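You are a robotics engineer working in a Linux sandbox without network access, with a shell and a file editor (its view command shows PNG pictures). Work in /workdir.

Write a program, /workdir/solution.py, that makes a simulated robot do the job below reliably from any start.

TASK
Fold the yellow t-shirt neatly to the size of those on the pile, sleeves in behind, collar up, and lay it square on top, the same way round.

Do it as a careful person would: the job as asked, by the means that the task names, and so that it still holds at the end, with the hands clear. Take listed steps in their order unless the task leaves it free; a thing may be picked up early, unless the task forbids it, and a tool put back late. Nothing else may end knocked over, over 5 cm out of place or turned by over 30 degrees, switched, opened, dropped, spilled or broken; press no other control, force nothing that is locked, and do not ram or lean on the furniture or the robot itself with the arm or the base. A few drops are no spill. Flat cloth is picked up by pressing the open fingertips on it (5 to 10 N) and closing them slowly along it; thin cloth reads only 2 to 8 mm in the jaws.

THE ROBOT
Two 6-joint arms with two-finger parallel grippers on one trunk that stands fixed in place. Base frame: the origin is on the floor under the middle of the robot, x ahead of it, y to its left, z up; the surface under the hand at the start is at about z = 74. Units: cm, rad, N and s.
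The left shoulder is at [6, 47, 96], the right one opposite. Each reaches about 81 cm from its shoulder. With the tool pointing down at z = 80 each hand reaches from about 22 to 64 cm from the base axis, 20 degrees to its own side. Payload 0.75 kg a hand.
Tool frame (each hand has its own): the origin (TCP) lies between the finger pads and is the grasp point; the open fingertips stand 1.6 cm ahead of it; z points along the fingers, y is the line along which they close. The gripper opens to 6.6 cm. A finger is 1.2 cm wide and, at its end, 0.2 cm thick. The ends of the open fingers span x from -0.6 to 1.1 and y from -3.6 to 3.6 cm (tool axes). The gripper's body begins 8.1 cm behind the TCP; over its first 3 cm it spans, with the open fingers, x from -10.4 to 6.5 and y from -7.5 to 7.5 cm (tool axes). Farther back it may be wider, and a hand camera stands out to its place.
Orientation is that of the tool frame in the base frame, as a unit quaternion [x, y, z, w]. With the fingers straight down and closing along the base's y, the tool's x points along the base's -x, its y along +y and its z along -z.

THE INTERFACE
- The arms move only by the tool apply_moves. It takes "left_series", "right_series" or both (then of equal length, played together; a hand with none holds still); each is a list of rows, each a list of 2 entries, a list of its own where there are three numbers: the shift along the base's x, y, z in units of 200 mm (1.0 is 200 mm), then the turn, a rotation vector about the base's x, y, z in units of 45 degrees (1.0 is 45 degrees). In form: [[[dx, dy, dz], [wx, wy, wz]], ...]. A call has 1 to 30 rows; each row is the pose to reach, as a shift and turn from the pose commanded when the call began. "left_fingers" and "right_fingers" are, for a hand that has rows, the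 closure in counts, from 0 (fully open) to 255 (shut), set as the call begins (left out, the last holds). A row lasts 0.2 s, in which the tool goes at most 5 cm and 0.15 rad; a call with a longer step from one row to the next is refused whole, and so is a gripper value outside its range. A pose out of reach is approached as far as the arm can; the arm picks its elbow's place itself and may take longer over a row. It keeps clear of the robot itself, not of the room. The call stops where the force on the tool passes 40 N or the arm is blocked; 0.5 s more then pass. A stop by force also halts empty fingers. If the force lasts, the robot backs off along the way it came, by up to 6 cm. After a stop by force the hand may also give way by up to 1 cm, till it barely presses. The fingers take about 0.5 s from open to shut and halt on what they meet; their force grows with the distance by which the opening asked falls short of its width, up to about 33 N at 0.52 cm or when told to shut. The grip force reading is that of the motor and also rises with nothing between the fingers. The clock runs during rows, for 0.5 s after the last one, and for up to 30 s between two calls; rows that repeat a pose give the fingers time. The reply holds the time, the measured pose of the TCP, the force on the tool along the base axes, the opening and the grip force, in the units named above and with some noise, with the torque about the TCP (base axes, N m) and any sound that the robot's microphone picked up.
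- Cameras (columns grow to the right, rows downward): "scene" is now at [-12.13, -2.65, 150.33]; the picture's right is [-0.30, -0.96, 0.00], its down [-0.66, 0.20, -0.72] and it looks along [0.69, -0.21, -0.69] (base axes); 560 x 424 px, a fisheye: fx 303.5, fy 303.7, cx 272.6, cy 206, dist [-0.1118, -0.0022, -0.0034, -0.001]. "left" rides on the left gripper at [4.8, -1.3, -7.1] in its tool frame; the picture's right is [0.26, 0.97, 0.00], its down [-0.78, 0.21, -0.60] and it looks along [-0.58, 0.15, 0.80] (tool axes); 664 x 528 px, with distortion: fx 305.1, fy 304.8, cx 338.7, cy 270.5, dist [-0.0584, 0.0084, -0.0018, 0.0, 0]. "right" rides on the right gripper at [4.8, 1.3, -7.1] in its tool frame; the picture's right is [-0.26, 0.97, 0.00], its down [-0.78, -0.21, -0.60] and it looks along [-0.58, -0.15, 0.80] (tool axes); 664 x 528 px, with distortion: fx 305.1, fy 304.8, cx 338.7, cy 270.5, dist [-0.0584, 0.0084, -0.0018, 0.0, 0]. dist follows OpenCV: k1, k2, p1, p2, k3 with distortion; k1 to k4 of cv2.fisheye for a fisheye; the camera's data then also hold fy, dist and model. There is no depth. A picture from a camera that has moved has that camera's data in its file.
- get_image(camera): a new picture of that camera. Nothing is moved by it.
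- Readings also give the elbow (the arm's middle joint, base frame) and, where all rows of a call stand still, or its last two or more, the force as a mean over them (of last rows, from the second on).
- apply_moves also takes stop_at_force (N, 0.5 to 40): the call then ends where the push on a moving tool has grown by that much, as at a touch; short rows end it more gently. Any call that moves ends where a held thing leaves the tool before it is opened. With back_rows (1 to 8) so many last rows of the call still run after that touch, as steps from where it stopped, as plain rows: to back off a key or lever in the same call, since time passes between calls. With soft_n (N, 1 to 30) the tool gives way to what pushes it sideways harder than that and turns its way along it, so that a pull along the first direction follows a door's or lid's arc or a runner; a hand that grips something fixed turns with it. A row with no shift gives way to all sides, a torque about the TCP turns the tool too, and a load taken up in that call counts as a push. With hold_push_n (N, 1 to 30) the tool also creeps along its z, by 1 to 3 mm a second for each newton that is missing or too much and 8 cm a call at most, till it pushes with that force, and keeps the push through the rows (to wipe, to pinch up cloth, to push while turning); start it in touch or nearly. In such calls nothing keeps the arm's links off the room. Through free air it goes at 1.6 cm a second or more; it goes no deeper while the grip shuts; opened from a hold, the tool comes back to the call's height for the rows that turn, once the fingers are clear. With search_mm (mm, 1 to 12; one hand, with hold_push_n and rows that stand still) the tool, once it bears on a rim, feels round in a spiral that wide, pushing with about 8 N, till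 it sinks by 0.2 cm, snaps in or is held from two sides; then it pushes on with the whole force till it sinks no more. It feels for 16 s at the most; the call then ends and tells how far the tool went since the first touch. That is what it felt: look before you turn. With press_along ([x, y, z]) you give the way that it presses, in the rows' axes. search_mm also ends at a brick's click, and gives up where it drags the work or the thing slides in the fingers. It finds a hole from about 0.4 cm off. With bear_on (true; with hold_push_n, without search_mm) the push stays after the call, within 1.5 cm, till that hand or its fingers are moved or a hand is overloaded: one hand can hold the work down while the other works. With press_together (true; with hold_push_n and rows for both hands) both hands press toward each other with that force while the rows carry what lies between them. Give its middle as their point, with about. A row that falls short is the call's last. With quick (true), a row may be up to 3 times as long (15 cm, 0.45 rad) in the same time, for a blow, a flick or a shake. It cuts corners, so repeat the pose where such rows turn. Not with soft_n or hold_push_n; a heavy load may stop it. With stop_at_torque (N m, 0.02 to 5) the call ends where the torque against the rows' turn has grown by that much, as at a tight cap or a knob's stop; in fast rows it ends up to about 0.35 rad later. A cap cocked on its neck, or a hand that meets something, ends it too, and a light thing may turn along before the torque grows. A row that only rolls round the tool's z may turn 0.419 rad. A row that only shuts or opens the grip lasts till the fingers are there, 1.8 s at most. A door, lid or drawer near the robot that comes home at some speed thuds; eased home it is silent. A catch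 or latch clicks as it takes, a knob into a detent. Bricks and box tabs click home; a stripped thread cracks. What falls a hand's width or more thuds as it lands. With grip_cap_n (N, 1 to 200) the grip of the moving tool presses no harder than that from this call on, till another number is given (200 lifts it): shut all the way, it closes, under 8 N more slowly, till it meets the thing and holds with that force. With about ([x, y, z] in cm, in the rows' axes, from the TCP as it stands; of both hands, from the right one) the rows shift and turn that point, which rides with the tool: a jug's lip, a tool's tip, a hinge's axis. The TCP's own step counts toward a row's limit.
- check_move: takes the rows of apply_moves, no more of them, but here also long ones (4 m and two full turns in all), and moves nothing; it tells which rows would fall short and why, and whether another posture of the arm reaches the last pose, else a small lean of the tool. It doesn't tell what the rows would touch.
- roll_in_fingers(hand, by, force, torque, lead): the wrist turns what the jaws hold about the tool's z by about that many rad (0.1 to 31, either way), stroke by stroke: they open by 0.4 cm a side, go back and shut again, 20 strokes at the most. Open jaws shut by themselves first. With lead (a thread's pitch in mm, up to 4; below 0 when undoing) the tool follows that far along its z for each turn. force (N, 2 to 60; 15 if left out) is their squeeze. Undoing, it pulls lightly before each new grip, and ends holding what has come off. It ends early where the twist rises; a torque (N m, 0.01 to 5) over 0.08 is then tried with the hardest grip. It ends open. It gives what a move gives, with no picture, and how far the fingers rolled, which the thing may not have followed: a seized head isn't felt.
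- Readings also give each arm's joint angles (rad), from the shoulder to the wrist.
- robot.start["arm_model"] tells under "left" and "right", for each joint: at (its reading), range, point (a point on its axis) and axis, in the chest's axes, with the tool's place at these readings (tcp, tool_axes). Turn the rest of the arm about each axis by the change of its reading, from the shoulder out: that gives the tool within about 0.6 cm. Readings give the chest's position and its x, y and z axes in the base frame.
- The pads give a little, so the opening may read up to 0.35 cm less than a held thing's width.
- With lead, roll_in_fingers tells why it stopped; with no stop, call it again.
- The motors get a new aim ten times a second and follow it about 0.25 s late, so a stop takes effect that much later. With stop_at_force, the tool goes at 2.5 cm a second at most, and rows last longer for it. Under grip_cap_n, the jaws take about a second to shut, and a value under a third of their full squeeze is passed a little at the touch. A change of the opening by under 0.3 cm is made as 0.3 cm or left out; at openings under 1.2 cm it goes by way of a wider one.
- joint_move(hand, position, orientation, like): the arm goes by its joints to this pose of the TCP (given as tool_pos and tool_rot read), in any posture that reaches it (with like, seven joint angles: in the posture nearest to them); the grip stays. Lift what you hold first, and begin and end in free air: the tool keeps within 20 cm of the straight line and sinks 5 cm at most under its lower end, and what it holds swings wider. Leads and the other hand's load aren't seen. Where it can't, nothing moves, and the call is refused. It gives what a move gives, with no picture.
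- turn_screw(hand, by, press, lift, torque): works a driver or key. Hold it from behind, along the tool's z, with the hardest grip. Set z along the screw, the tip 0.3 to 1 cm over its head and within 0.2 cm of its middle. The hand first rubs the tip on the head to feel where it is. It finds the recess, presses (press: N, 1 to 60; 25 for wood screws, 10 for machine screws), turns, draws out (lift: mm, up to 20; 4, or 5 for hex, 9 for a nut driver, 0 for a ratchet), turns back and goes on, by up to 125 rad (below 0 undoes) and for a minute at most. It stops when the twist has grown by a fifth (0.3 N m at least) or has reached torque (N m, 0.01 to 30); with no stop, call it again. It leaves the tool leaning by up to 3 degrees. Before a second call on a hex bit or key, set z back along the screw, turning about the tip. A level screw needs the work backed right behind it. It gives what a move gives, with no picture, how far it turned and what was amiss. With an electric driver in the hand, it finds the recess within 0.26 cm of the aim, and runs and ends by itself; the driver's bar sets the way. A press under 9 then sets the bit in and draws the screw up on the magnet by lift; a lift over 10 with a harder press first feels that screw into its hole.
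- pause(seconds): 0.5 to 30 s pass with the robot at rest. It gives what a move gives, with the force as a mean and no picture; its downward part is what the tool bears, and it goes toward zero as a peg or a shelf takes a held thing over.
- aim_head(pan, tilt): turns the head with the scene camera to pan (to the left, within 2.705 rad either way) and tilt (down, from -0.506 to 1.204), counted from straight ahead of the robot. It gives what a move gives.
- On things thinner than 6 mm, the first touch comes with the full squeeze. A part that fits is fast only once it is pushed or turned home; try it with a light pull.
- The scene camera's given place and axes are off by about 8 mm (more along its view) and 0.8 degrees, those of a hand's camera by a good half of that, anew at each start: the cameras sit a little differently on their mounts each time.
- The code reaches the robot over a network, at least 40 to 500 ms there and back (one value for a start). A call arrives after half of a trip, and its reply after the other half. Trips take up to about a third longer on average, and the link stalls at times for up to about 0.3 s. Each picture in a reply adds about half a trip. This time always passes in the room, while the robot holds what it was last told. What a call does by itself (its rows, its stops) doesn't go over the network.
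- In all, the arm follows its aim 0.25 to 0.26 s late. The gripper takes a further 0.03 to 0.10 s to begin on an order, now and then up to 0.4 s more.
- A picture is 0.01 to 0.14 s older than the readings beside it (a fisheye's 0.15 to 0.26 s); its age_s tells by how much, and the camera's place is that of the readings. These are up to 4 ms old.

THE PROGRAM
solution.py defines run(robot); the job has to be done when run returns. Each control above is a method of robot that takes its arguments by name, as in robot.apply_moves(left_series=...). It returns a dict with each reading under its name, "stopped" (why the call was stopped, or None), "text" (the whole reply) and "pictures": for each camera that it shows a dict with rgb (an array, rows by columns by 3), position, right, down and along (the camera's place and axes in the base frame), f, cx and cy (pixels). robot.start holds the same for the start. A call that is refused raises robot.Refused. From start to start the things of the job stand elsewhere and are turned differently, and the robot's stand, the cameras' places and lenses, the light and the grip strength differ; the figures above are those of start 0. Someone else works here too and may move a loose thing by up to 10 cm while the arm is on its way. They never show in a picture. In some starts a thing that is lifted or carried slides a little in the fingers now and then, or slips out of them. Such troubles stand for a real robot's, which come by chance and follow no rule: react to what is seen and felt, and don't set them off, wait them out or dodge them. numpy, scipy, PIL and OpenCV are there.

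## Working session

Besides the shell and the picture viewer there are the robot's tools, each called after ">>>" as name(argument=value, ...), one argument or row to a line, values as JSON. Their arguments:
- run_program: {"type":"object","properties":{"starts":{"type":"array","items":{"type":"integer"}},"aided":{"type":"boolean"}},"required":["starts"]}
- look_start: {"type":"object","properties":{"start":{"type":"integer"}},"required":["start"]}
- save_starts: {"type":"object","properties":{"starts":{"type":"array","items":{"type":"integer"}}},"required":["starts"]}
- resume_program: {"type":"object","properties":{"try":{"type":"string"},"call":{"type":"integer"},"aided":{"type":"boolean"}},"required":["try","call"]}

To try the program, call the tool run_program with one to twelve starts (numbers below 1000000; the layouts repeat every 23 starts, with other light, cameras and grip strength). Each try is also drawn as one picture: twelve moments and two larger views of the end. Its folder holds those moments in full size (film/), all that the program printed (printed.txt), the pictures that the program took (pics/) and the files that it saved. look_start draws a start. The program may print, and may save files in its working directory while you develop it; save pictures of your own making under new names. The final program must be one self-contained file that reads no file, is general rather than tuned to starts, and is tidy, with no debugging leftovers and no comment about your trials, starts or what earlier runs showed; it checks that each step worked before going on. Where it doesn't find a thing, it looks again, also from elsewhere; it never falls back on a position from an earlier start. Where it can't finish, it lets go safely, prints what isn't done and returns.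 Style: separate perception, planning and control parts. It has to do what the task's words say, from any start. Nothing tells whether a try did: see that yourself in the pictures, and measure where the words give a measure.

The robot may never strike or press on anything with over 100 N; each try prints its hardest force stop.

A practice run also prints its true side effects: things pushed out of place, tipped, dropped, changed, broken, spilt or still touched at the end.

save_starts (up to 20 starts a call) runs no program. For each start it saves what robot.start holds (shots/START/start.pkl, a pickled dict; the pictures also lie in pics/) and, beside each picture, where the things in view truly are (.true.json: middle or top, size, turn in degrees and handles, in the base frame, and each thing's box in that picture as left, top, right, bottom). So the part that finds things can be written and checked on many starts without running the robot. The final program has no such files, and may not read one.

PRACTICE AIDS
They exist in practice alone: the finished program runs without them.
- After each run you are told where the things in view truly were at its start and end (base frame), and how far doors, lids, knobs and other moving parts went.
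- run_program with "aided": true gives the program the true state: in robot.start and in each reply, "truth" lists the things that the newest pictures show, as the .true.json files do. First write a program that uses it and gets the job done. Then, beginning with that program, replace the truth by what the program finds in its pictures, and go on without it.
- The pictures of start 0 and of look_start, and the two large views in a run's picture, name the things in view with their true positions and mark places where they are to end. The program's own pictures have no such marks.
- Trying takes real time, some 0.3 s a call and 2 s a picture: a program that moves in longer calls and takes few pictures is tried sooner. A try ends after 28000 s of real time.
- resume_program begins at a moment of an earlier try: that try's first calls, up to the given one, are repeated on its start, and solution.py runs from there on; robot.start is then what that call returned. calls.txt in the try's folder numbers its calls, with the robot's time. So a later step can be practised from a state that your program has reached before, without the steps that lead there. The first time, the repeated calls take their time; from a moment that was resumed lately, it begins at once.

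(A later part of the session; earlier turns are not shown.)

```bash
cd /workdir/dev; cat ops.py; echo ------; cat head8.py; echo ------; cat e8.py; echo ------; cat t2.py; echo -----; cat mk.py; echo ----; cat cam.py; echo ----; cat om.py; echo ----; cat mont.py; echo ---; cat cmp.py
```

```text
def pinch(b, poses, opening=5, force=7, pics=True, level=TABLE):
    hs = list(poses)
    b.through({h: [b.arm[h].goal.at(max(82, b.arm[h].goal.p[2])), p.at(level + 8), p.at(level + 0.6)] for h, p in poses.items()}, step=[4.5, 4.5, 2.5], width={h: opening for h in hs}); b.show('above', hs)
    b.play({h: [poses[h].at(b.arm[h].goal.p[2])] * 5 for h in hs}, hold_push_n=force); b.show('press', hs)
    b.play({h: [b.arm[h].goal] * 6 for h in hs}, width={h: 0 for h in hs}, hold_push_n=force, grip_cap_n=30); b.show('closed', hs)
    if pics:
        for h in hs: b.pic(h)


def park(b, pic=True):
    b.through({h: [b.arm[h].goal.at(max(84, b.arm[h].goal.p[2])), Pose([32, s * 36, 98], attitude(-s * 20))] for h, s in (('left', 1), ('right', -1))}, width={h: FULL for h in HANDS})
    if pic: b.pic('scene')


def key(robot, table):
    pan = robot.start['head pan, tilt']
    return min(table, key=lambda e: abs(e[0] - pan[0]) + abs(e[1] - pan[1]))[2]


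def truth(robot):
    t = robot.get_image(camera='scene')['truth']
    shirt = [x for x in t if x['name'] == 'yellow t-shirt'][0]
    pile = max([x for x in t if x['name'] != 'yellow t-shirt'], key=lambda x: x['centre'][2])
    return shirt, pile


def xyz(p, z): return np.array([p[0], p[1], z])
------
def grip_pose(b, h, xy, yaw, z=TABLE, slack=25, limit=57.5, lean0=0):
    """Least awkward pose with both fingertips level, closing about along unit(yaw + 90)."""
    arm, best = b.arm[h], None
    for dy in range(-slack, slack + 1, 5):
        for lean in range(-50, 51, 2):
            cost = abs(lean - lean0) + 1.2 * abs(dy)
            if best and cost >= best[0]: continue
            pose = Pose(xyz(xy, z), attitude(yaw + dy, lean * unit(yaw + dy)))
            if arm.stretch(pose) > limit: continue
            body = pose.tcp + pose.r.apply([[x, y, -8.1] for x in (-3.6, 6.5) for y in (-7.3, 7.3)])
            if ((body[:, 0] < 18.2) & (body[:, 2] < 85)).any(): continue
            best = (cost, pose)
    return best[1]


def pinch(b, poses, opening=5, force=6, level=TABLE):
    hs = list(poses)
    assert b.through({h: [p.at(84), p.at(level + 4), p.at(level + 0.7)] for h, p in poses.items()}, step=[4.5, 4.5, 2.2], width={h: opening for h in hs}); b.show('above', hs)
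    for k in range(3):
        b.play({h: [poses[h].at(b.arm[h].goal.p[2])] * 4 for h in hs}, hold_push_n=force, press_along=[0, 0, -1]); b.show('press', hs)
        ok = b.play({h: [b.arm[h].goal] * 6 for h in hs}, width={h: 0 for h in hs}, hold_push_n=force, grip_cap_n=30, press_along=[0, 0, -1]); b.show('closed', hs)
        if not ok:
            log(b.reply['text'][:900])
            b.play({h: [b.arm[h].goal] * 5 for h in hs}, width={h: 0 for h in hs}); b.show('closed again', hs)
        hs = [h for h in hs if b.arm[h].width < 0.17]
        if not hs: return
        log('MISS', hs)
        b.play({h: [b.arm[h].goal.moved(0, 0, 1.5)] * 3 for h in hs}, width={h: opening + 0.7 for h in hs}, grip_cap_n=200)
        b.through({h: [poses[h].at(level + 0.5)] for h in hs}, step=1); force += 2
    assert False


def turned(r, outward, deg):
    """r turned so that the fingers point against outward"""
    return Rot.from_rotvec(np.radians(deg) * np.array([-outward[1], outward[0], 0])) * r


def release(b, hs, outward, far=2.5, op=2.5):
    b.play({h: [b.arm[h].goal] for h in hs}, width={h: op for h in hs})
    b.through({h: [b.arm[h].goal.moved(*(outward * far), 0), b.arm[h].goal.moved(*(outward * (far + 1)), 7)] for h in hs}, step=[2.2, 4])


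def tuck(b, pts, ends, outward, H, yaws, op=5, lean0=None, level=TABLE, zend=0.8):
    base = {h: grip_pose(b, h, p, yaws[h], lean0=(lean0 or {}).get(h, 0)) for h, p in pts.items()}
    pinch(b, base, op, level=level)
    apex = {h: xyz(ends[h] - outward * H[h], TABLE + H[h] + 0.5) for h in pts}
    b.through({h: [base[h].at(TABLE + 2), Pose(apex[h], base[h].r)] for h in pts}, step=2.2); b.show('up')
    b.pic('scene')
    b.through({h: [Pose(xyz(ends[h] - outward * (H[h] / 2 - 1), TABLE + H[h] / 2), base[h].r), Pose(xyz(ends[h], TABLE + zend), base[h].r)] for h in pts}, step=1.8); b.show('down')
    release(b, list(pts), outward)


def aside(b):
    b.through({h: [b.arm[h].goal.at(max(84, b.arm[h].goal.p[2])), Pose([32, s * 34, 96], attitude(-s * 20))] for h, s in (('left', 1), ('right', -1))}, width={h: 5 for h in HANDS})
    r = b.robot.get_image(camera='scene')['truth']
    shirt = [x for x in r if x['name'] == 'yellow t-shirt'][0]
    log('   TRUTH', *[shirt[k] for k in ('centre', 'own_corners', 'neck', 'top_z', 'lies_open')])
    return shirt



def run(robot):
    try: job(robot)
    except Exception:
        import traceback; log(traceback.format_exc()[-500:])


------
def grip_pose(b, h, xy, yaw, z=TABLE, slack=25, limit=57.5, lean0=0):
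    """Least awkward pose with both fingertips level, closing about along unit(yaw + 90)."""
    arm, best = b.arm[h], None
    for dy in range(-slack, slack + 1, 5):
        for lean in range(-50, 51, 2):
            cost = abs(lean - lean0) + 1.2 * abs(dy)
            if best and cost >= best[0]: continue
            pose = Pose(xyz(xy, z), attitude(yaw + dy, lean * unit(yaw + dy)))
            if arm.stretch(pose) > limit: continue
            body = pose.tcp + pose.r.apply([[x, y, -8.1] for x in (-3.6, 6.5) for y in (-7.3, 7.3)])
            if ((body[:, 0] < 18.2) & (body[:, 2] < 85)).any(): continue
            best = (cost, pose)
    return best[1]


def pinch(b, poses, opening=5, force=6, level=TABLE):
    hs = list(poses)
    assert b.through({h: [p.at(84), p.at(level + 4), p.at(level + 0.7)] for h, p in poses.items()}, step=[4.5, 4.5, 2.2], width={h: opening for h in hs}); b.show('above', hs)
    for k in range(3):
        b.play({h: [poses[h].at(b.arm[h].goal.p[2])] * 4 for h in hs}, hold_push_n=force, press_along=[0, 0, -1]); b.show('press', hs)
        ok = b.play({h: [b.arm[h].goal] * 6 for h in hs}, width={h: 0 for h in hs}, hold_push_n=force, grip_cap_n=30, press_along=[0, 0, -1]); b.show('closed', hs)
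        if not ok:
            log(b.reply['text'][:900])
            b.play({h: [b.arm[h].goal] * 5 for h in hs}, width={h: 0 for h in hs}); b.show('closed again', hs)
        hs = [h for h in hs if b.arm[h].width < 0.17]
        if not hs: return
        log('MISS', hs)
        b.play({h: [b.arm[h].goal.moved(0, 0, 1.5)] * 3 for h in hs}, width={h: opening + 0.7 for h in hs}, grip_cap_n=200)
        b.through({h: [poses[h].at(level + 0.5)] for h in hs}, step=1); force += 2
    assert False


def turned(r, outward, deg):
    """r turned so that the fingers point against outward"""
    return Rot.from_rotvec(np.radians(deg) * np.array([-outward[1], outward[0], 0])) * r


def release(b, hs, outward, far=2.5, op=2.5):
    b.play({h: [b.arm[h].goal] for h in hs}, width={h: op for h in hs})
    b.through({h: [b.arm[h].goal.moved(*(outward * far), 0), b.arm[h].goal.moved(*(outward * (far + 1)), 7)] for h in hs}, step=[2.2, 4])


def tuck(b, pts, ends, outward, H, yaws, op=5, lean0=None, level=TABLE, zend=0.8):
    base = {h: grip_pose(b, h, p, yaws[h], lean0=(lean0 or {}).get(h, 0)) for h, p in pts.items()}
    pinch(b, base, op, level=level)
    apex = {h: xyz(ends[h] - outward * H[h], TABLE + H[h] + 0.5) for h in pts}
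    b.through({h: [base[h].at(TABLE + 2), Pose(apex[h], base[h].r)] for h in pts}, step=2.2); b.show('up')
    b.pic('scene')
    b.through({h: [Pose(xyz(ends[h] - outward * (H[h] / 2 - 1), TABLE + H[h] / 2), base[h].r), Pose(xyz(ends[h], TABLE + zend), base[h].r)] for h in pts}, step=1.8); b.show('down')
    release(b, list(pts), outward)


def aside(b):
    b.through({h: [b.arm[h].goal.at(max(84, b.arm[h].goal.p[2])), Pose([32, s * 34, 96], attitude(-s * 20))] for h, s in (('left', 1), ('right', -1))}, width={h: 5 for h in HANDS})
    r = b.robot.get_image(camera='scene')['truth']
    shirt = [x for x in r if x['name'] == 'yellow t-shirt'][0]
    log('   TRUTH', *[shirt[k] for k in ('centre', 'own_corners', 'neck', 'top_z', 'lies_open')])
    return shirt



def run(robot):
    try: job(robot)
    except Exception:
        import traceback; log(traceback.format_exc()[-500:])


def job(robot):
    b = Rig(robot); v = key(robot, KEYS); log('variant', v)
    robot.aim_head(pan=0.0, tilt=0.9)
    shirt, pile = truth(robot)
    c = np.array(shirt['own_corners'])[:, :2]; o = (c[0] + c[1]) / 2; ev = (c[1] - c[0]) / np.linalg.norm(c[1] - c[0]); eu = np.array([ev[1], -ev[0]])
    P = lambda u, w: o + u * eu + w * ev
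    S = {'left': 1, 'right': -1}
    fv = v % 3
    u0, v0, yw = 3.0, (13.0, 13.6, 12)[fv], 90
    g = {h: grip_pose(b, h, P(u0, s * v0), bearing(eu) - s * yw, slack=0) for h, s in S.items()}
    pinch(b, g, 5)
    half = v0 + (0.3, 0, -0.3)[fv]
    a = -8; e = unit(a); n = unit(a + 90); land = np.array([24.0, 5.0]); L = 35.5 - u0
    def line(m, z, lean, a=a):
        return {h: Pose(xyz(m + s * half * unit(a + 90), z), attitude(a - s * yw, lean * unit(a))) for h, s in S.items()}
    def go(*ls, **kw): b.through({h: [l[h] for l in ls] for h in S}, **kw)
    go(line(P(u0 + 1, 0), 78, 0, bearing(eu)), line(P(u0 + 6, 0), 94, 10, bearing(eu)), line(land + e * 3, TABLE + L + 4, 15), line(land - e, TABLE + L + 4, 15), step=[2.5, 3.5, 3.5, 2]); b.show('hang')
    go(line(land + e * 2.5, TABLE + L - 2, 10), line(land + e * L / 2, TABLE + L / 2, 0), line(land + e * (L - 2.5), TABLE + 3, 0), line(land + e * L, TABLE + 1.5, 0), step=[2, 2.5, 2.5, 2]); b.show('laid')
    release(b, HANDS, e, far=2.5, op=3)
    shirt = aside(b)

    c = np.array(shirt['own_corners'])[:, :2]; neck = np.array(shirt['neck'][:2])
    e = (c[0] + c[1]) / 2 - neck; e /= np.linalg.norm(e); n = unit(bearing(e) + 90)
    Q = lambda d, w: neck + d * e + w * n
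    a = bearing(e)
    ends = {'left': np.array([28.5, -9.0]), 'right': np.array([53.5, -9.0])}
    pts = {'left': Q(4.5, -9), 'right': Q(29.5, -9)}
    tuck(b, pts, ends, unit(-90), {'left': 13.5, 'right': 8}, {'left': a, 'right': a}, lean0={'left': 8})
    shirt = aside(b)
    neck = np.array(shirt['neck'][:2]); e, n = unit(0), unit(90)
    pts = {'right': Q(4.5, 9), 'left': Q(29.5, 9)}
    tuck(b, pts, {h: p + n * 0.5 for h, p in pts.items()}, n, {'right': 13.5, 'left': 8}, {'left': 0, 'right': 0}, lean0={'right': 8})
    shirt = aside(b)
    neck = np.array(shirt['neck'][:2])
    cv = (v // 3) % 4
    h = 'right'
    if cv < 3:
        w = (6.5, 7.5, 6)[fv]
        pts = {'left': Q(19, w), 'right': Q(19, -w)}
        tuck(b, pts, {h: p + e * 1 for h, p in pts.items()}, e, {h: 19 for h in S}, {'left': 90, 'right': -90}, lean0={h: -20 for h in S}, level=TABLE + 0.3, zend=1.3, op=(5, 5, 4)[fv])
        shirt = aside(b)
        b.through({'left': [Pose([30, 5, 96], attitude(0, (-15, 0)))]}, width={'left': FULL}); b.pic('left')
        b.through({'left': [Pose([30, 34, 96], attitude(-20))]})
        neck = np.array(shirt['neck'][:2])
        mid = Q((16.5, 18.3, 20)[cv], 0)
    else:
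        mid = Q(19, 0)
    pinch(b, {h: grip_pose(b, h, mid, 90, slack=10)}, 5, level=TABLE + 1); b.pic(h)
    b.through({h: [b.arm[h].goal.moved(-1, 0, 3), Pose(xyz(mid + [-12, -3], 98), attitude(90))]}, step=2); b.show('up', [h]); b.pic('scene')
    e = unit(pile['yaw'] + 90); pc = np.array(pile['centre'][:2]); py = bearing(e) - 90
    over = xyz(pc + e * 12, 100); st = b.arm[h].goal.p
    b.through({h: [Pose(st + (over - st) * k, attitude(90 + (py - 90) * k)) for k in (0.33, 0.67, 1)]}, step=3); b.show('over', [h]); b.pic('scene')
    b.through({h: [Pose(xyz(pc + e * 9, 96), attitude(py)), Pose(xyz(pc + e * 1, 88.5), attitude(py)), Pose(xyz(pc - e * 8.5, 79.6), attitude(py))]}, step=1.5); b.show('laid', [h]); b.pic('scene'); b.pic(h)
    release(b, [h], -e, op=3)
    b.through({h: [Pose(xyz(pc - e * 8, 100), attitude(bearing(e), -e * 10))]}, width={h: FULL}); b.pic(h)
    aside(b)
------
def variant():
    import os
    for i in range(50):
        try:
            os.mkdir(f'/tmp/variant_{TAG}_{i}'); return i
        except FileExistsError: pass
TAG = 't2'
def job(robot):
    import os
    b = Rig(robot); h = 'right'; v = variant(); log(v, os.getcwd())
    pc = np.array([36.8, -29.3]); e = unit(-5)
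    inside, yaw, op = ((2.2, 0, 6.6), (5.5, 90, 6.6), (4.5, 0, 6.6), (9.5, 90, 6.6))[v % 4]
    g = np.array([43.0 - inside, 1.2])
    y0 = yaw if yaw else 180
    pinch(b, {h: grip_pose(b, h, g, y0, slack=0 if yaw else 5, limit=58.5)}, op, level=TABLE + 0.8); b.pic(h)
    L = 19.5 - inside
    b.through({h: [b.arm[h].goal.moved(-1, 0, 3), Pose(xyz(g + [-L * 0.7, -3], TABLE + L + 6), attitude(y0))]}, step=2); b.show('up', [h]); b.pic('scene')
    py = y0 - 180 + bearing(e)
    over = xyz(pc + e * 11, 78 + L + 4); st = b.arm[h].goal.p
    b.through({h: [Pose(st + (over - st) * k, attitude(y0 + (py - y0) * k)) for k in (0.33, 0.67, 1)]}, step=3); b.show('over', [h]); b.pic('scene')
    end = pc - e * (10 - inside)
    b.through({h: [Pose(xyz(pc + e * 9, 78 + L - 1), attitude(py)), Pose(xyz((pc + e * 10 + end) / 2, 78 + L / 2 + 1), attitude(py)), Pose(xyz(end, 79.0), attitude(py))]}, step=1.5); b.show('laid', [h]); b.pic('scene'); b.pic(h)
    b.play({h: [b.arm[h].goal] * 4}, hold_push_n=3, press_along=[0, 0, -1]); b.show('press', [h])
    b.play({h: [b.arm[h].goal] * 6}, width={h: FULL}, hold_push_n=3, press_along=[0, 0, -1]); b.show('open', [h]); b.pic(h)
    b.through({h: [b.arm[h].goal.moved(0, 0, 6), Pose(xyz(pc - e * 8, 100), attitude(bearing(e), -e * 10))]}, width={h: FULL}); b.pic(h)
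-----
"""mk.py experiment.py start... : builds solution.py, with VARIANTS keyed by the saved starts"""
import sys, pickle
tab=[(*pickle.load(open(f'/workdir/shots/{s}/start.pkl','rb'))['head pan, tilt'],i) for i,s in enumerate(sys.argv[2:])]
open('/workdir/solution.py','w').write(open('ctl.py').read()+open('ops.py').read()+f'\nKEYS={tab}\n'+open(sys.argv[1]).read())
----
import numpy as np, cv2, json, pickle
def load(png):
    d=json.load(open(png[:-4]+'.json')); d={k:(np.array(v) if isinstance(v,list) else v) for k,v in d.items()}
    d['rgb']=cv2.imread(png)[:,:,::-1].copy(); return d
def project(c,P):
    P=np.asarray(P,float); D=P-c['position']
    x,y,z=D@c['right'],D@c['down'],D@c['along']
    k=c['dist']
    if c['model']=='fisheye':
        r=np.hypot(x,y)+1e-9; t=np.arctan2(r,z); td=t*(1+k[0]*t**2+k[1]*t**4+k[2]*t**6+k[3]*t**8)
        a,b=x/r*td,y/r*td; ok=t<1.2
    else:
        ok=z>0.5; z=np.where(ok,z,1); x=x/z;y=y/z; r2=x*x+y*y; ok&=r2<3.0
        g=1+k[0]*r2+k[1]*r2**2+k[4]*r2**3
        a=x*g+2*k[2]*x*y+k[3]*(r2+2*x*x); b=y*g+k[2]*(r2+2*y*y)+2*k[3]*x*y
    uv=np.stack([c['f']*a+c['cx'],c['fy']*b+c['cy']],-1); uv[~ok]=-1e4
    return uv
def ray(c,uv):
    uv=np.asarray(uv,float).reshape(-1,1,2); K=np.array([[c['f'],0,c['cx']],[0,c['fy'],c['cy']],[0,0,1]])
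    n=(cv2.fisheye.undistortPoints(uv,K,np.array(c['dist'],float)) if c['model']=='fisheye' else cv2.undistortPoints(uv,K,np.array(c['dist'],float))).reshape(-1,2)
    return n[:,:1]*c['right']+n[:,1:]*c['down']+c['along']
def onplane(c,uv,z):
    d=ray(c,uv); return c['position']+d*((z-c['position'][2])/d[:,2:])
def ortho(c,z=74.3,xr=(10,80),yr=(-62,48),s=10,grid=True):
    xs=np.arange(xr[1],xr[0],-1/s); ys=np.arange(yr[1],yr[0],-1/s)
    X,Y=np.meshgrid(xs,ys,indexing='ij'); uv=project(c,np.stack([X,Y,np.full_like(X,z)],-1)).astype(np.float32)
    im=cv2.remap(c['rgb'][:,:,::-1].copy(),uv[...,0],uv[...,1],cv2.INTER_CUBIC)
    if grid:
        for x in range(int(np.ceil(xr[0]/5)*5),int(xr[1])+1,5):
            for y in range(int(np.ceil(yr[0]/5)*5),int(yr[1])+1,5):
                cv2.circle(im,(int(round((yr[1]-y)*s)),int(round((xr[1]-x)*s))),1,(255,255,255),-1)
            if x%10==0: cv2.putText(im,str(x),(2,int((xr[1]-x)*s)+4),0,0.4,(255,255,255),1)
        for y in range(int(np.ceil(yr[0]/10)*10),int(yr[1])+1,10): cv2.putText(im,str(y),(int((yr[1]-y)*s)-8,12),0,0.4,(255,255,255),1)
    return im
----
"""om.py cols scale xr0 xr1 yr0 yr1 z files... : ortho montage"""
import sys, cv2, numpy as np, os
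sys.path.insert(0,'/workdir/dev'); from cam import *
a=sys.argv; cols=int(a[1]); s=float(a[2]); xr=(float(a[3]),float(a[4])); yr=(float(a[5]),float(a[6])); z=float(a[7])
ims=[]
for f in a[8:]:
    im=ortho(load(f),z,xr,yr,s); cv2.putText(im,f.split('start')[1].replace('/pics/',' ')[:-4],(25,im.shape[0]-6),0,0.5,(0,0,255),2); ims.append(im)
while len(ims)%cols: ims.append(np.zeros_like(ims[0]))
cv2.imwrite('/workdir/m.png',np.vstack([np.hstack(ims[i:i+cols]) for i in range(0,len(ims),cols)]))
----
import sys, cv2, numpy as np, glob, os
def mont(files, out, cols=3, w=560):
    ims=[]
    for f in files:
        im=cv2.imread(f); h=int(w*0.795)
        s=min(w/im.shape[1],h/im.shape[0]); im=cv2.resize(im,None,fx=s,fy=s,interpolation=cv2.INTER_AREA)
        c=np.zeros((h,w,3),np.uint8); c[:im.shape[0],:im.shape[1]]=im
        cv2.putText(c,os.path.basename(f)[:-4],(5,18),0,0.6,(0,0,255),2); ims.append(c)
    while len(ims)%cols: ims.append(np.zeros_like(ims[0]))
    cv2.imwrite(out,np.vstack([np.hstack(ims[i:i+cols]) for i in range(0,len(ims),cols)]))
if __name__=='__main__':
    mont(sys.argv[3:], '/workdir/m.png', int(sys.argv[1]), int(sys.argv[2]))
---
import cv2,numpy as np,glob,sys
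rows=[]
for d in sys.argv[1:]:
    fs=sorted(glob.glob(f'/workdir/runs/{d}/pics/*.png'))
    sc=[f for f in fs if 'scene' in f][-3:]; r=[f for f in fs if 'right' in f]
    def crop(f,x,y): return cv2.resize(cv2.imread(f)[y:y+140,x:x+140],(400,400),interpolation=cv2.INTER_CUBIC)
    rows.append(np.hstack([crop(sc[0],210,140),crop(sc[1],310,110),crop(sc[2],310,150),cv2.resize(cv2.imread(r[-1])[80:380,180:480],(400,400))]))
cv2.imwrite('/workdir/m.png',np.vstack(rows))
```

View /workdir/start0/pics/000_scene.png

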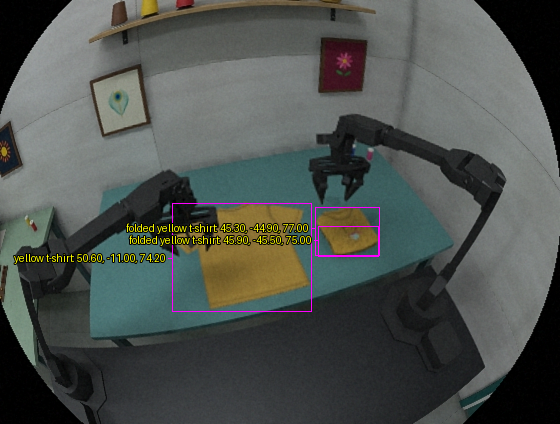

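```bash
cd /workdir; cat start0/pics/000_scene.json; ls start0/pics; cat shots/6/pics/*scene*.true.json; ls runs/013_start121 runs/013_start121/pics; cat runs/013_start121/printed.txt | head -30
```

```text
{"position": [-12.13, -2.65, 150.33], "right": [-0.2952, -0.9554, 0.0], "down": [-0.6632, 0.2049, -0.7199], "along": [0.6878, -0.2125, -0.6941], "f": 303.5, "cx": 272.6, "cy": 206.0, "fy": 303.7, "dist": [-0.1118, -0.0022, -0.0034, -0.001], "model": "fisheye", "age_s": 0.231}000_left.json
000_left.png
000_right.json
000_right.png
000_scene.json
000_scene.png
{"time_s": 0.0, "things": [{"name": "yellow t-shirt", "centre": [45.6, 4.0, 74.2], "corners": [[55.7, 27.0, 74.3], [25.1, 19.1, 74.3], [25.1, -11.1, 74.2], [55.7, -19.0, 74.3]], "top_z": 74.8, "own_corners": [[25.1, -11.1, 74.2], [25.1, 19.1, 74.3], [55.7, 27.0, 74.3], [55.7, -19.0, 74.3]], "lies_open": 1.0, "neck": [63.6, 4.0, 74.2], "box": [167, 229, 305, 335]}, {"name": "folded yellow t-shirt", "centre": [36.8, -29.3, 77.0], "size": [18.0, 19.9, 2.0], "yaw": -95.0, "tilt": 0, "foot_top_z": [76.0, 78.1], "box": [315, 257, 379, 312]}, {"name": "folded yellow t-shirt", "centre": [37.2, -30.0, 75.0], "size": [18.0, 19.9, 2.0], "yaw": -98.0, "tilt": 0, "foot_top_z": [73.7, 76.2], "box": [322, 294, 375, 313]}]}runs/013_start121:
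calls.txt
film
film.png
log.txt
pics
printed.txt
solution.py

runs/013_start121/pics:
000_left.json
000_left.png
000_right.json
000_right.png
000_scene.json
000_scene.png
002_scene.json
002_scene.png
015_scene.json
015_scene.png
021_scene.json
021_scene.png
027_scene.json
027_scene.png
033_scene.json
033_scene.png
039_scene.json
039_scene.png
046_scene.json
046_scene.png
053_scene.json
053_scene.png
055_left.json
055_left.png
061_right.json
061_right.png
064_scene.json
064_scene.png
067_scene.json
067_scene.png
069_scene.json
069_scene.png
070_right.json
070_right.png
075_right.json
075_right.png
077_scene.json
077_scene.png
```

```bash
cd /workdir/dev; python om.py 4 9 15 68 -25 25 74.6 $(for s in 6 29 52 75; do ls ../runs/013_start$s/pics/*scene.png | sed -n '4p;6p;8p;10p'; done) ; cat ../runs/013_start6/log.txt | head -70
```

```text
variant 11
[6] above l [27.6 16.6 74.8] err [-0.5  0.6 -0. ] rot [ 0.  2. -0.] lean 2 Fz 1.9 w 4.99
[6] above r [27.7 -8.6 74.5] err [-0.4 -0.6 -0.4] rot [-1.  2.  0.] lean 2 Fz 1.8 w 4.99
[8] press l [28.  16.1 74.4] err [0. 0. 0.] rot [-0. -0. -0.] lean 0 Fz 13.6 w 5.02
[8] press r [28.1 -8.1 74.2] err [0. 0. 0.] rot [ 0. -0. -0.] lean 0 Fz 12.0 w 4.98
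[10] closed l [27.9 16.1 74.3] err [0. 0. 0.] rot [ 0. -0.  0.] lean 0 Fz 9.0 w 0.37
[10] closed r [28.2 -8.  74.2] err [0. 0. 0.] rot [ 0. -0.  0.] lean 0 Fz 8.3 w 0.46
[14] hang l [ 25.2  16.3 111.1] err [ 0.6 -0.4  0.4] rot [ 0.  0. -0.] lean 15 Fz 1.5 w 0.35
[14] hang r [ 21.7  -6.  111.1] err [0.3 0.4 0.4] rot [-0. -0. -0.] lean 15 Fz 4.6 w 0.46
[20] laid l [56.8 12.3 74.9] err [-1.   0.3 -0.8] rot [-1.  1. -0.] lean 9 Fz 5.6 w 0.38
[20] laid r [ 53.8 -11.5  74.5] err [-0.8 -0.4 -1.1] rot [0. 2. 0.] lean 3 Fz 3.4 w 0.37
   TRUTH [40.4, 2.6, 74.6] [[54.8, -14.0, 76.1], [56.4, 13.4, 76.1], [34.0, 20.6, 74.1], [27.8, -17.5, 74.4]] [25.0, 5.3, 74.5] 77.1 0.85
[32] above l [27.6 -3.9 74.4] err [-0.3  0.4 -0.4] rot [ 1. -1. -0.] lean 8 Fz 7.6 w 4.96
[32] above r [52.2 -9.3 74.5] err [-0.2 -0.5 -0.3] rot [-1.  0.  0.] lean 12 Fz 10.4 w 4.99
[34] press l [27.5 -4.  74.4] err [0. 0. 0.] rot [ 1. -0. -0.] lean 8 Fz 7.1 w 4.96
[34] press r [52.3 -9.  74.5] err [0. 0. 0.] rot [-0.  0.  0.] lean 12 Fz 6.9 w 4.99
[36] closed l [27.5 -4.5 74.3] err [0. 0. 0.] rot [-1.  0. -0.] lean 8 Fz 7.4 w 0.34
[36] closed r [52.4 -8.8 74.4] err [0. 0. 0.] rot [ 1. -0. -0.] lean 12 Fz 9.7 w 0.38
[38] up l [28.8  4.7 88.2] err [0.3 0.2 0.1] rot [1. 1. 0.] lean 7 Fz -1.6 w 0.34
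[38] up r [53.1 -1.1 81.6] err [-0.4 -0.1 -1.1] rot [-1.  1.  0.] lean 21 Fz -0.4 w 0.38
   TRUTH [40.1, 6.5, 78.7] [[54.2, -4.3, 84.3], [55.1, 12.6, 75.9], [33.6, 20.1, 74.1], [31.1, 2.7, 77.1]] [23.6, 8.8, 81.5] 89.9 0.48
[42] down l [28.1 -8.7 74.8] err [-0.4  0.3 -0.1] rot [ 0. -0. -0.] lean 8 Fz 2.8 w 0.34
[42] down r [53.4 -9.1 75.4] err [-0.1 -0.1  0.4] rot [ 1. -0. -0.] lean 12 Fz -2.3 w 0.38
   TRUTH [39.9, -0.2, 74.6] [[56.1, -15.6, 76.4], [53.9, 11.6, 75.9], [31.9, 17.3, 74.1], [30.9, -2.6, 74.7]] [22.8, -1.9, 74.2] 76.7 0.76
[54] above r [27.2  6.3 74.4] err [-0.1 -0.8 -0.5] rot [-2. -0.  0.] lean 8 Fz 6.2 w 4.99
[54] above l [52.   7.4 74.5] err [-0.3  0.3 -0.4] rot [ 1. -0. -0.] lean 14 Fz 8.1 w 4.99
[56] press r [27.2  6.9 74.4] err [0. 0. 0.] rot [-0. -0.  0.] lean 8 Fz 6.3 w 5.01
[56] press l [52.1  7.2 74.5] err [0. 0. 0.] rot [ 1. -0. -0.] lean 14 Fz 7.0 w 4.99
[58] closed r [27.3  7.3 74.3] err [0. 0. 0.] rot [ 1. -0.  0.] lean 8 Fz 9.2 w 0.46
[58] closed l [52.1  7.1 74.4] err [0. 0. 0.] rot [ 0.  0. -0.] lean 14 Fz 6.5 w 0.26
[61] up l [51.8 -0.4 81.5] err [-0.5  0.  -1.2] rot [1. 2. 0.] lean 22 Fz -0.8 w 0.26
[61] up r [27.5 -6.  88. ] err [ 0.2 -0.1 -0.2] rot [-1.  1. -0.] lean 7 Fz -2.0 w 0.46
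   TRUTH [39.5, -5.3, 78.7] [[57.3, -13.6, 76.6], [53.1, 3.3, 77.9], [27.1, -3.0, 77.0], [30.7, -1.9, 74.2]] [23.1, -6.9, 81.6] 89.6 0.33
[65] down l [52.3  8.  75.3] err [-0.   0.4  0.4] rot [-0. -0. -0.] lean 14 Fz -2.4 w 0.26
[65] down r [27.   7.2 74.8] err [-0.3 -0.4 -0.1] rot [ 0. -0.  0.] lean 8 Fz 1.9 w 0.46
   TRUTH [39.8, 0.9, 74.7] [[56.8, -11.5, 76.8], [51.8, 8.9, 74.2], [26.9, 4.0, 74.3], [30.6, -1.7, 74.1]] [22.9, 2.3, 74.2] 76.8 0.61
[76] above r [41.4  1.8 74.6] err [-0.5 -0.5 -1.2] rot [-1.  1.  0.] lean 11 Fz 1.0 w 4.96
[78] press r [41.6  2.1 74.4] err [0. 0. 0.] rot [-0.  1.  0.] lean 12 Fz 1.7 w 4.96
[80] closed r [42.   2.5 74.2] err [0. 0. 0.] rot [ 1. -1. -0.] lean 13 Fz 6.7 w 0.35
[84] up r [30.2 -0.2 98.1] err [0.3 0.5 0.1] rot [-1. -0.  0.] lean 1 Fz -2.8 w 0.34
   TRUTH [30.1, -1.0, 87.0] [[40.9, -5.2, 82.2], [37.8, 4.3, 81.9], [28.1, 3.1, 75.2], [30.7, -7.6, 77.3]] [31.6, -1.0, 79.6] 99.3 0.18
[91] over r [ 48.5 -30.7 100.6] err [-0.2 -0.4  0.6] rot [-2.  2.  1.] lean 3 Fz -3.5 w 0.34
   TRUTH [48.5, -29.5, 89.1] [[39.2, -23.1, 83.8], [40.1, -33.0, 83.9], [50.0, -33.0, 77.4], [51.0, -23.1, 79.0]] [47.0, -28.2, 82.0] 101.6 0.17
[97] laid r [ 27.8 -28.7  80.1] err [-0.5 -0.1  0.5] rot [ 0. -1.  0.] lean 1 Fz 2.6 w 0.34
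   TRUTH [37.9, -29.2, 80.0] [[37.2, -22.8, 78.2], [38.1, -32.9, 78.2], [47.9, -34.1, 76.7], [48.2, -24.1, 76.5]] [43.7, -27.8, 78.6] 83.3 0.27
   TRUTH [38.2, -29.3, 80.0] [[37.2, -22.8, 78.2], [38.1, -32.9, 78.2], [47.9, -34.1, 76.5], [48.0, -24.1, 75.7]] [43.9, -28.0, 78.2] 83.6 0.27
```

View /workdir/m.png

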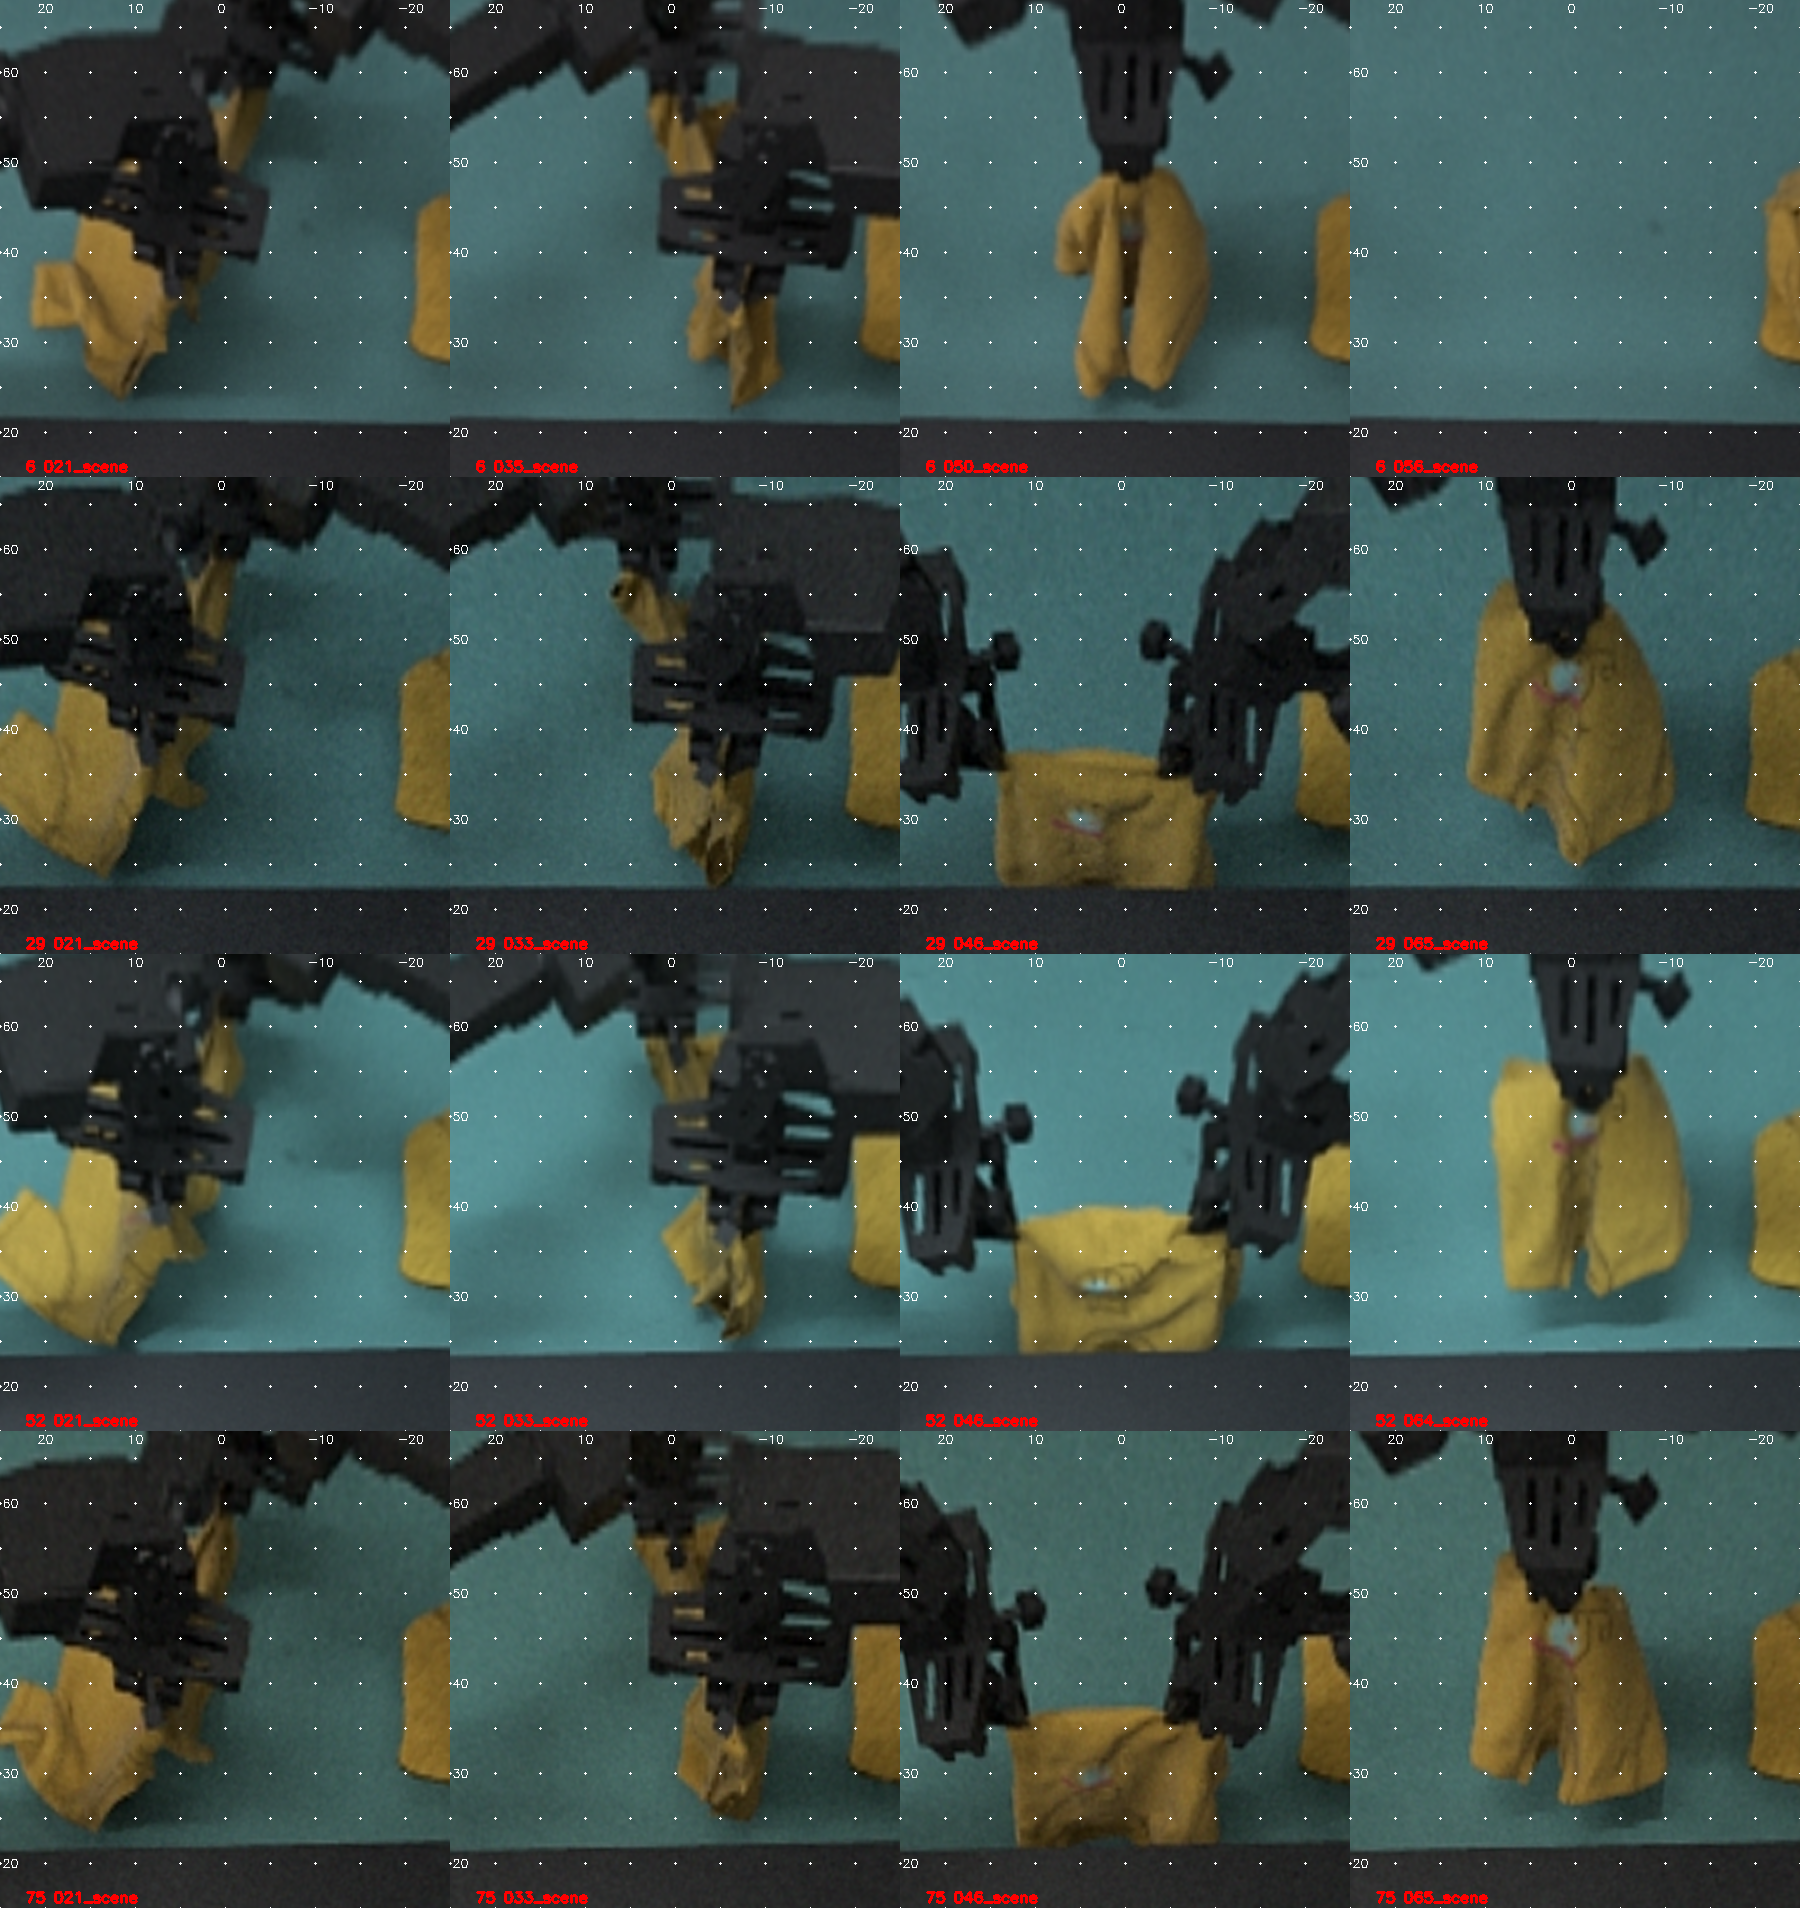

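```bash
cd /workdir/dev; python om.py 4 9 15 65 -25 25 74.6 $(for s in 29 52 75 121; do ls ../runs/013_start$s/pics/*scene.png | sed -n '3p;5p;7p;9p'; done)
```

```text
(no output)
```

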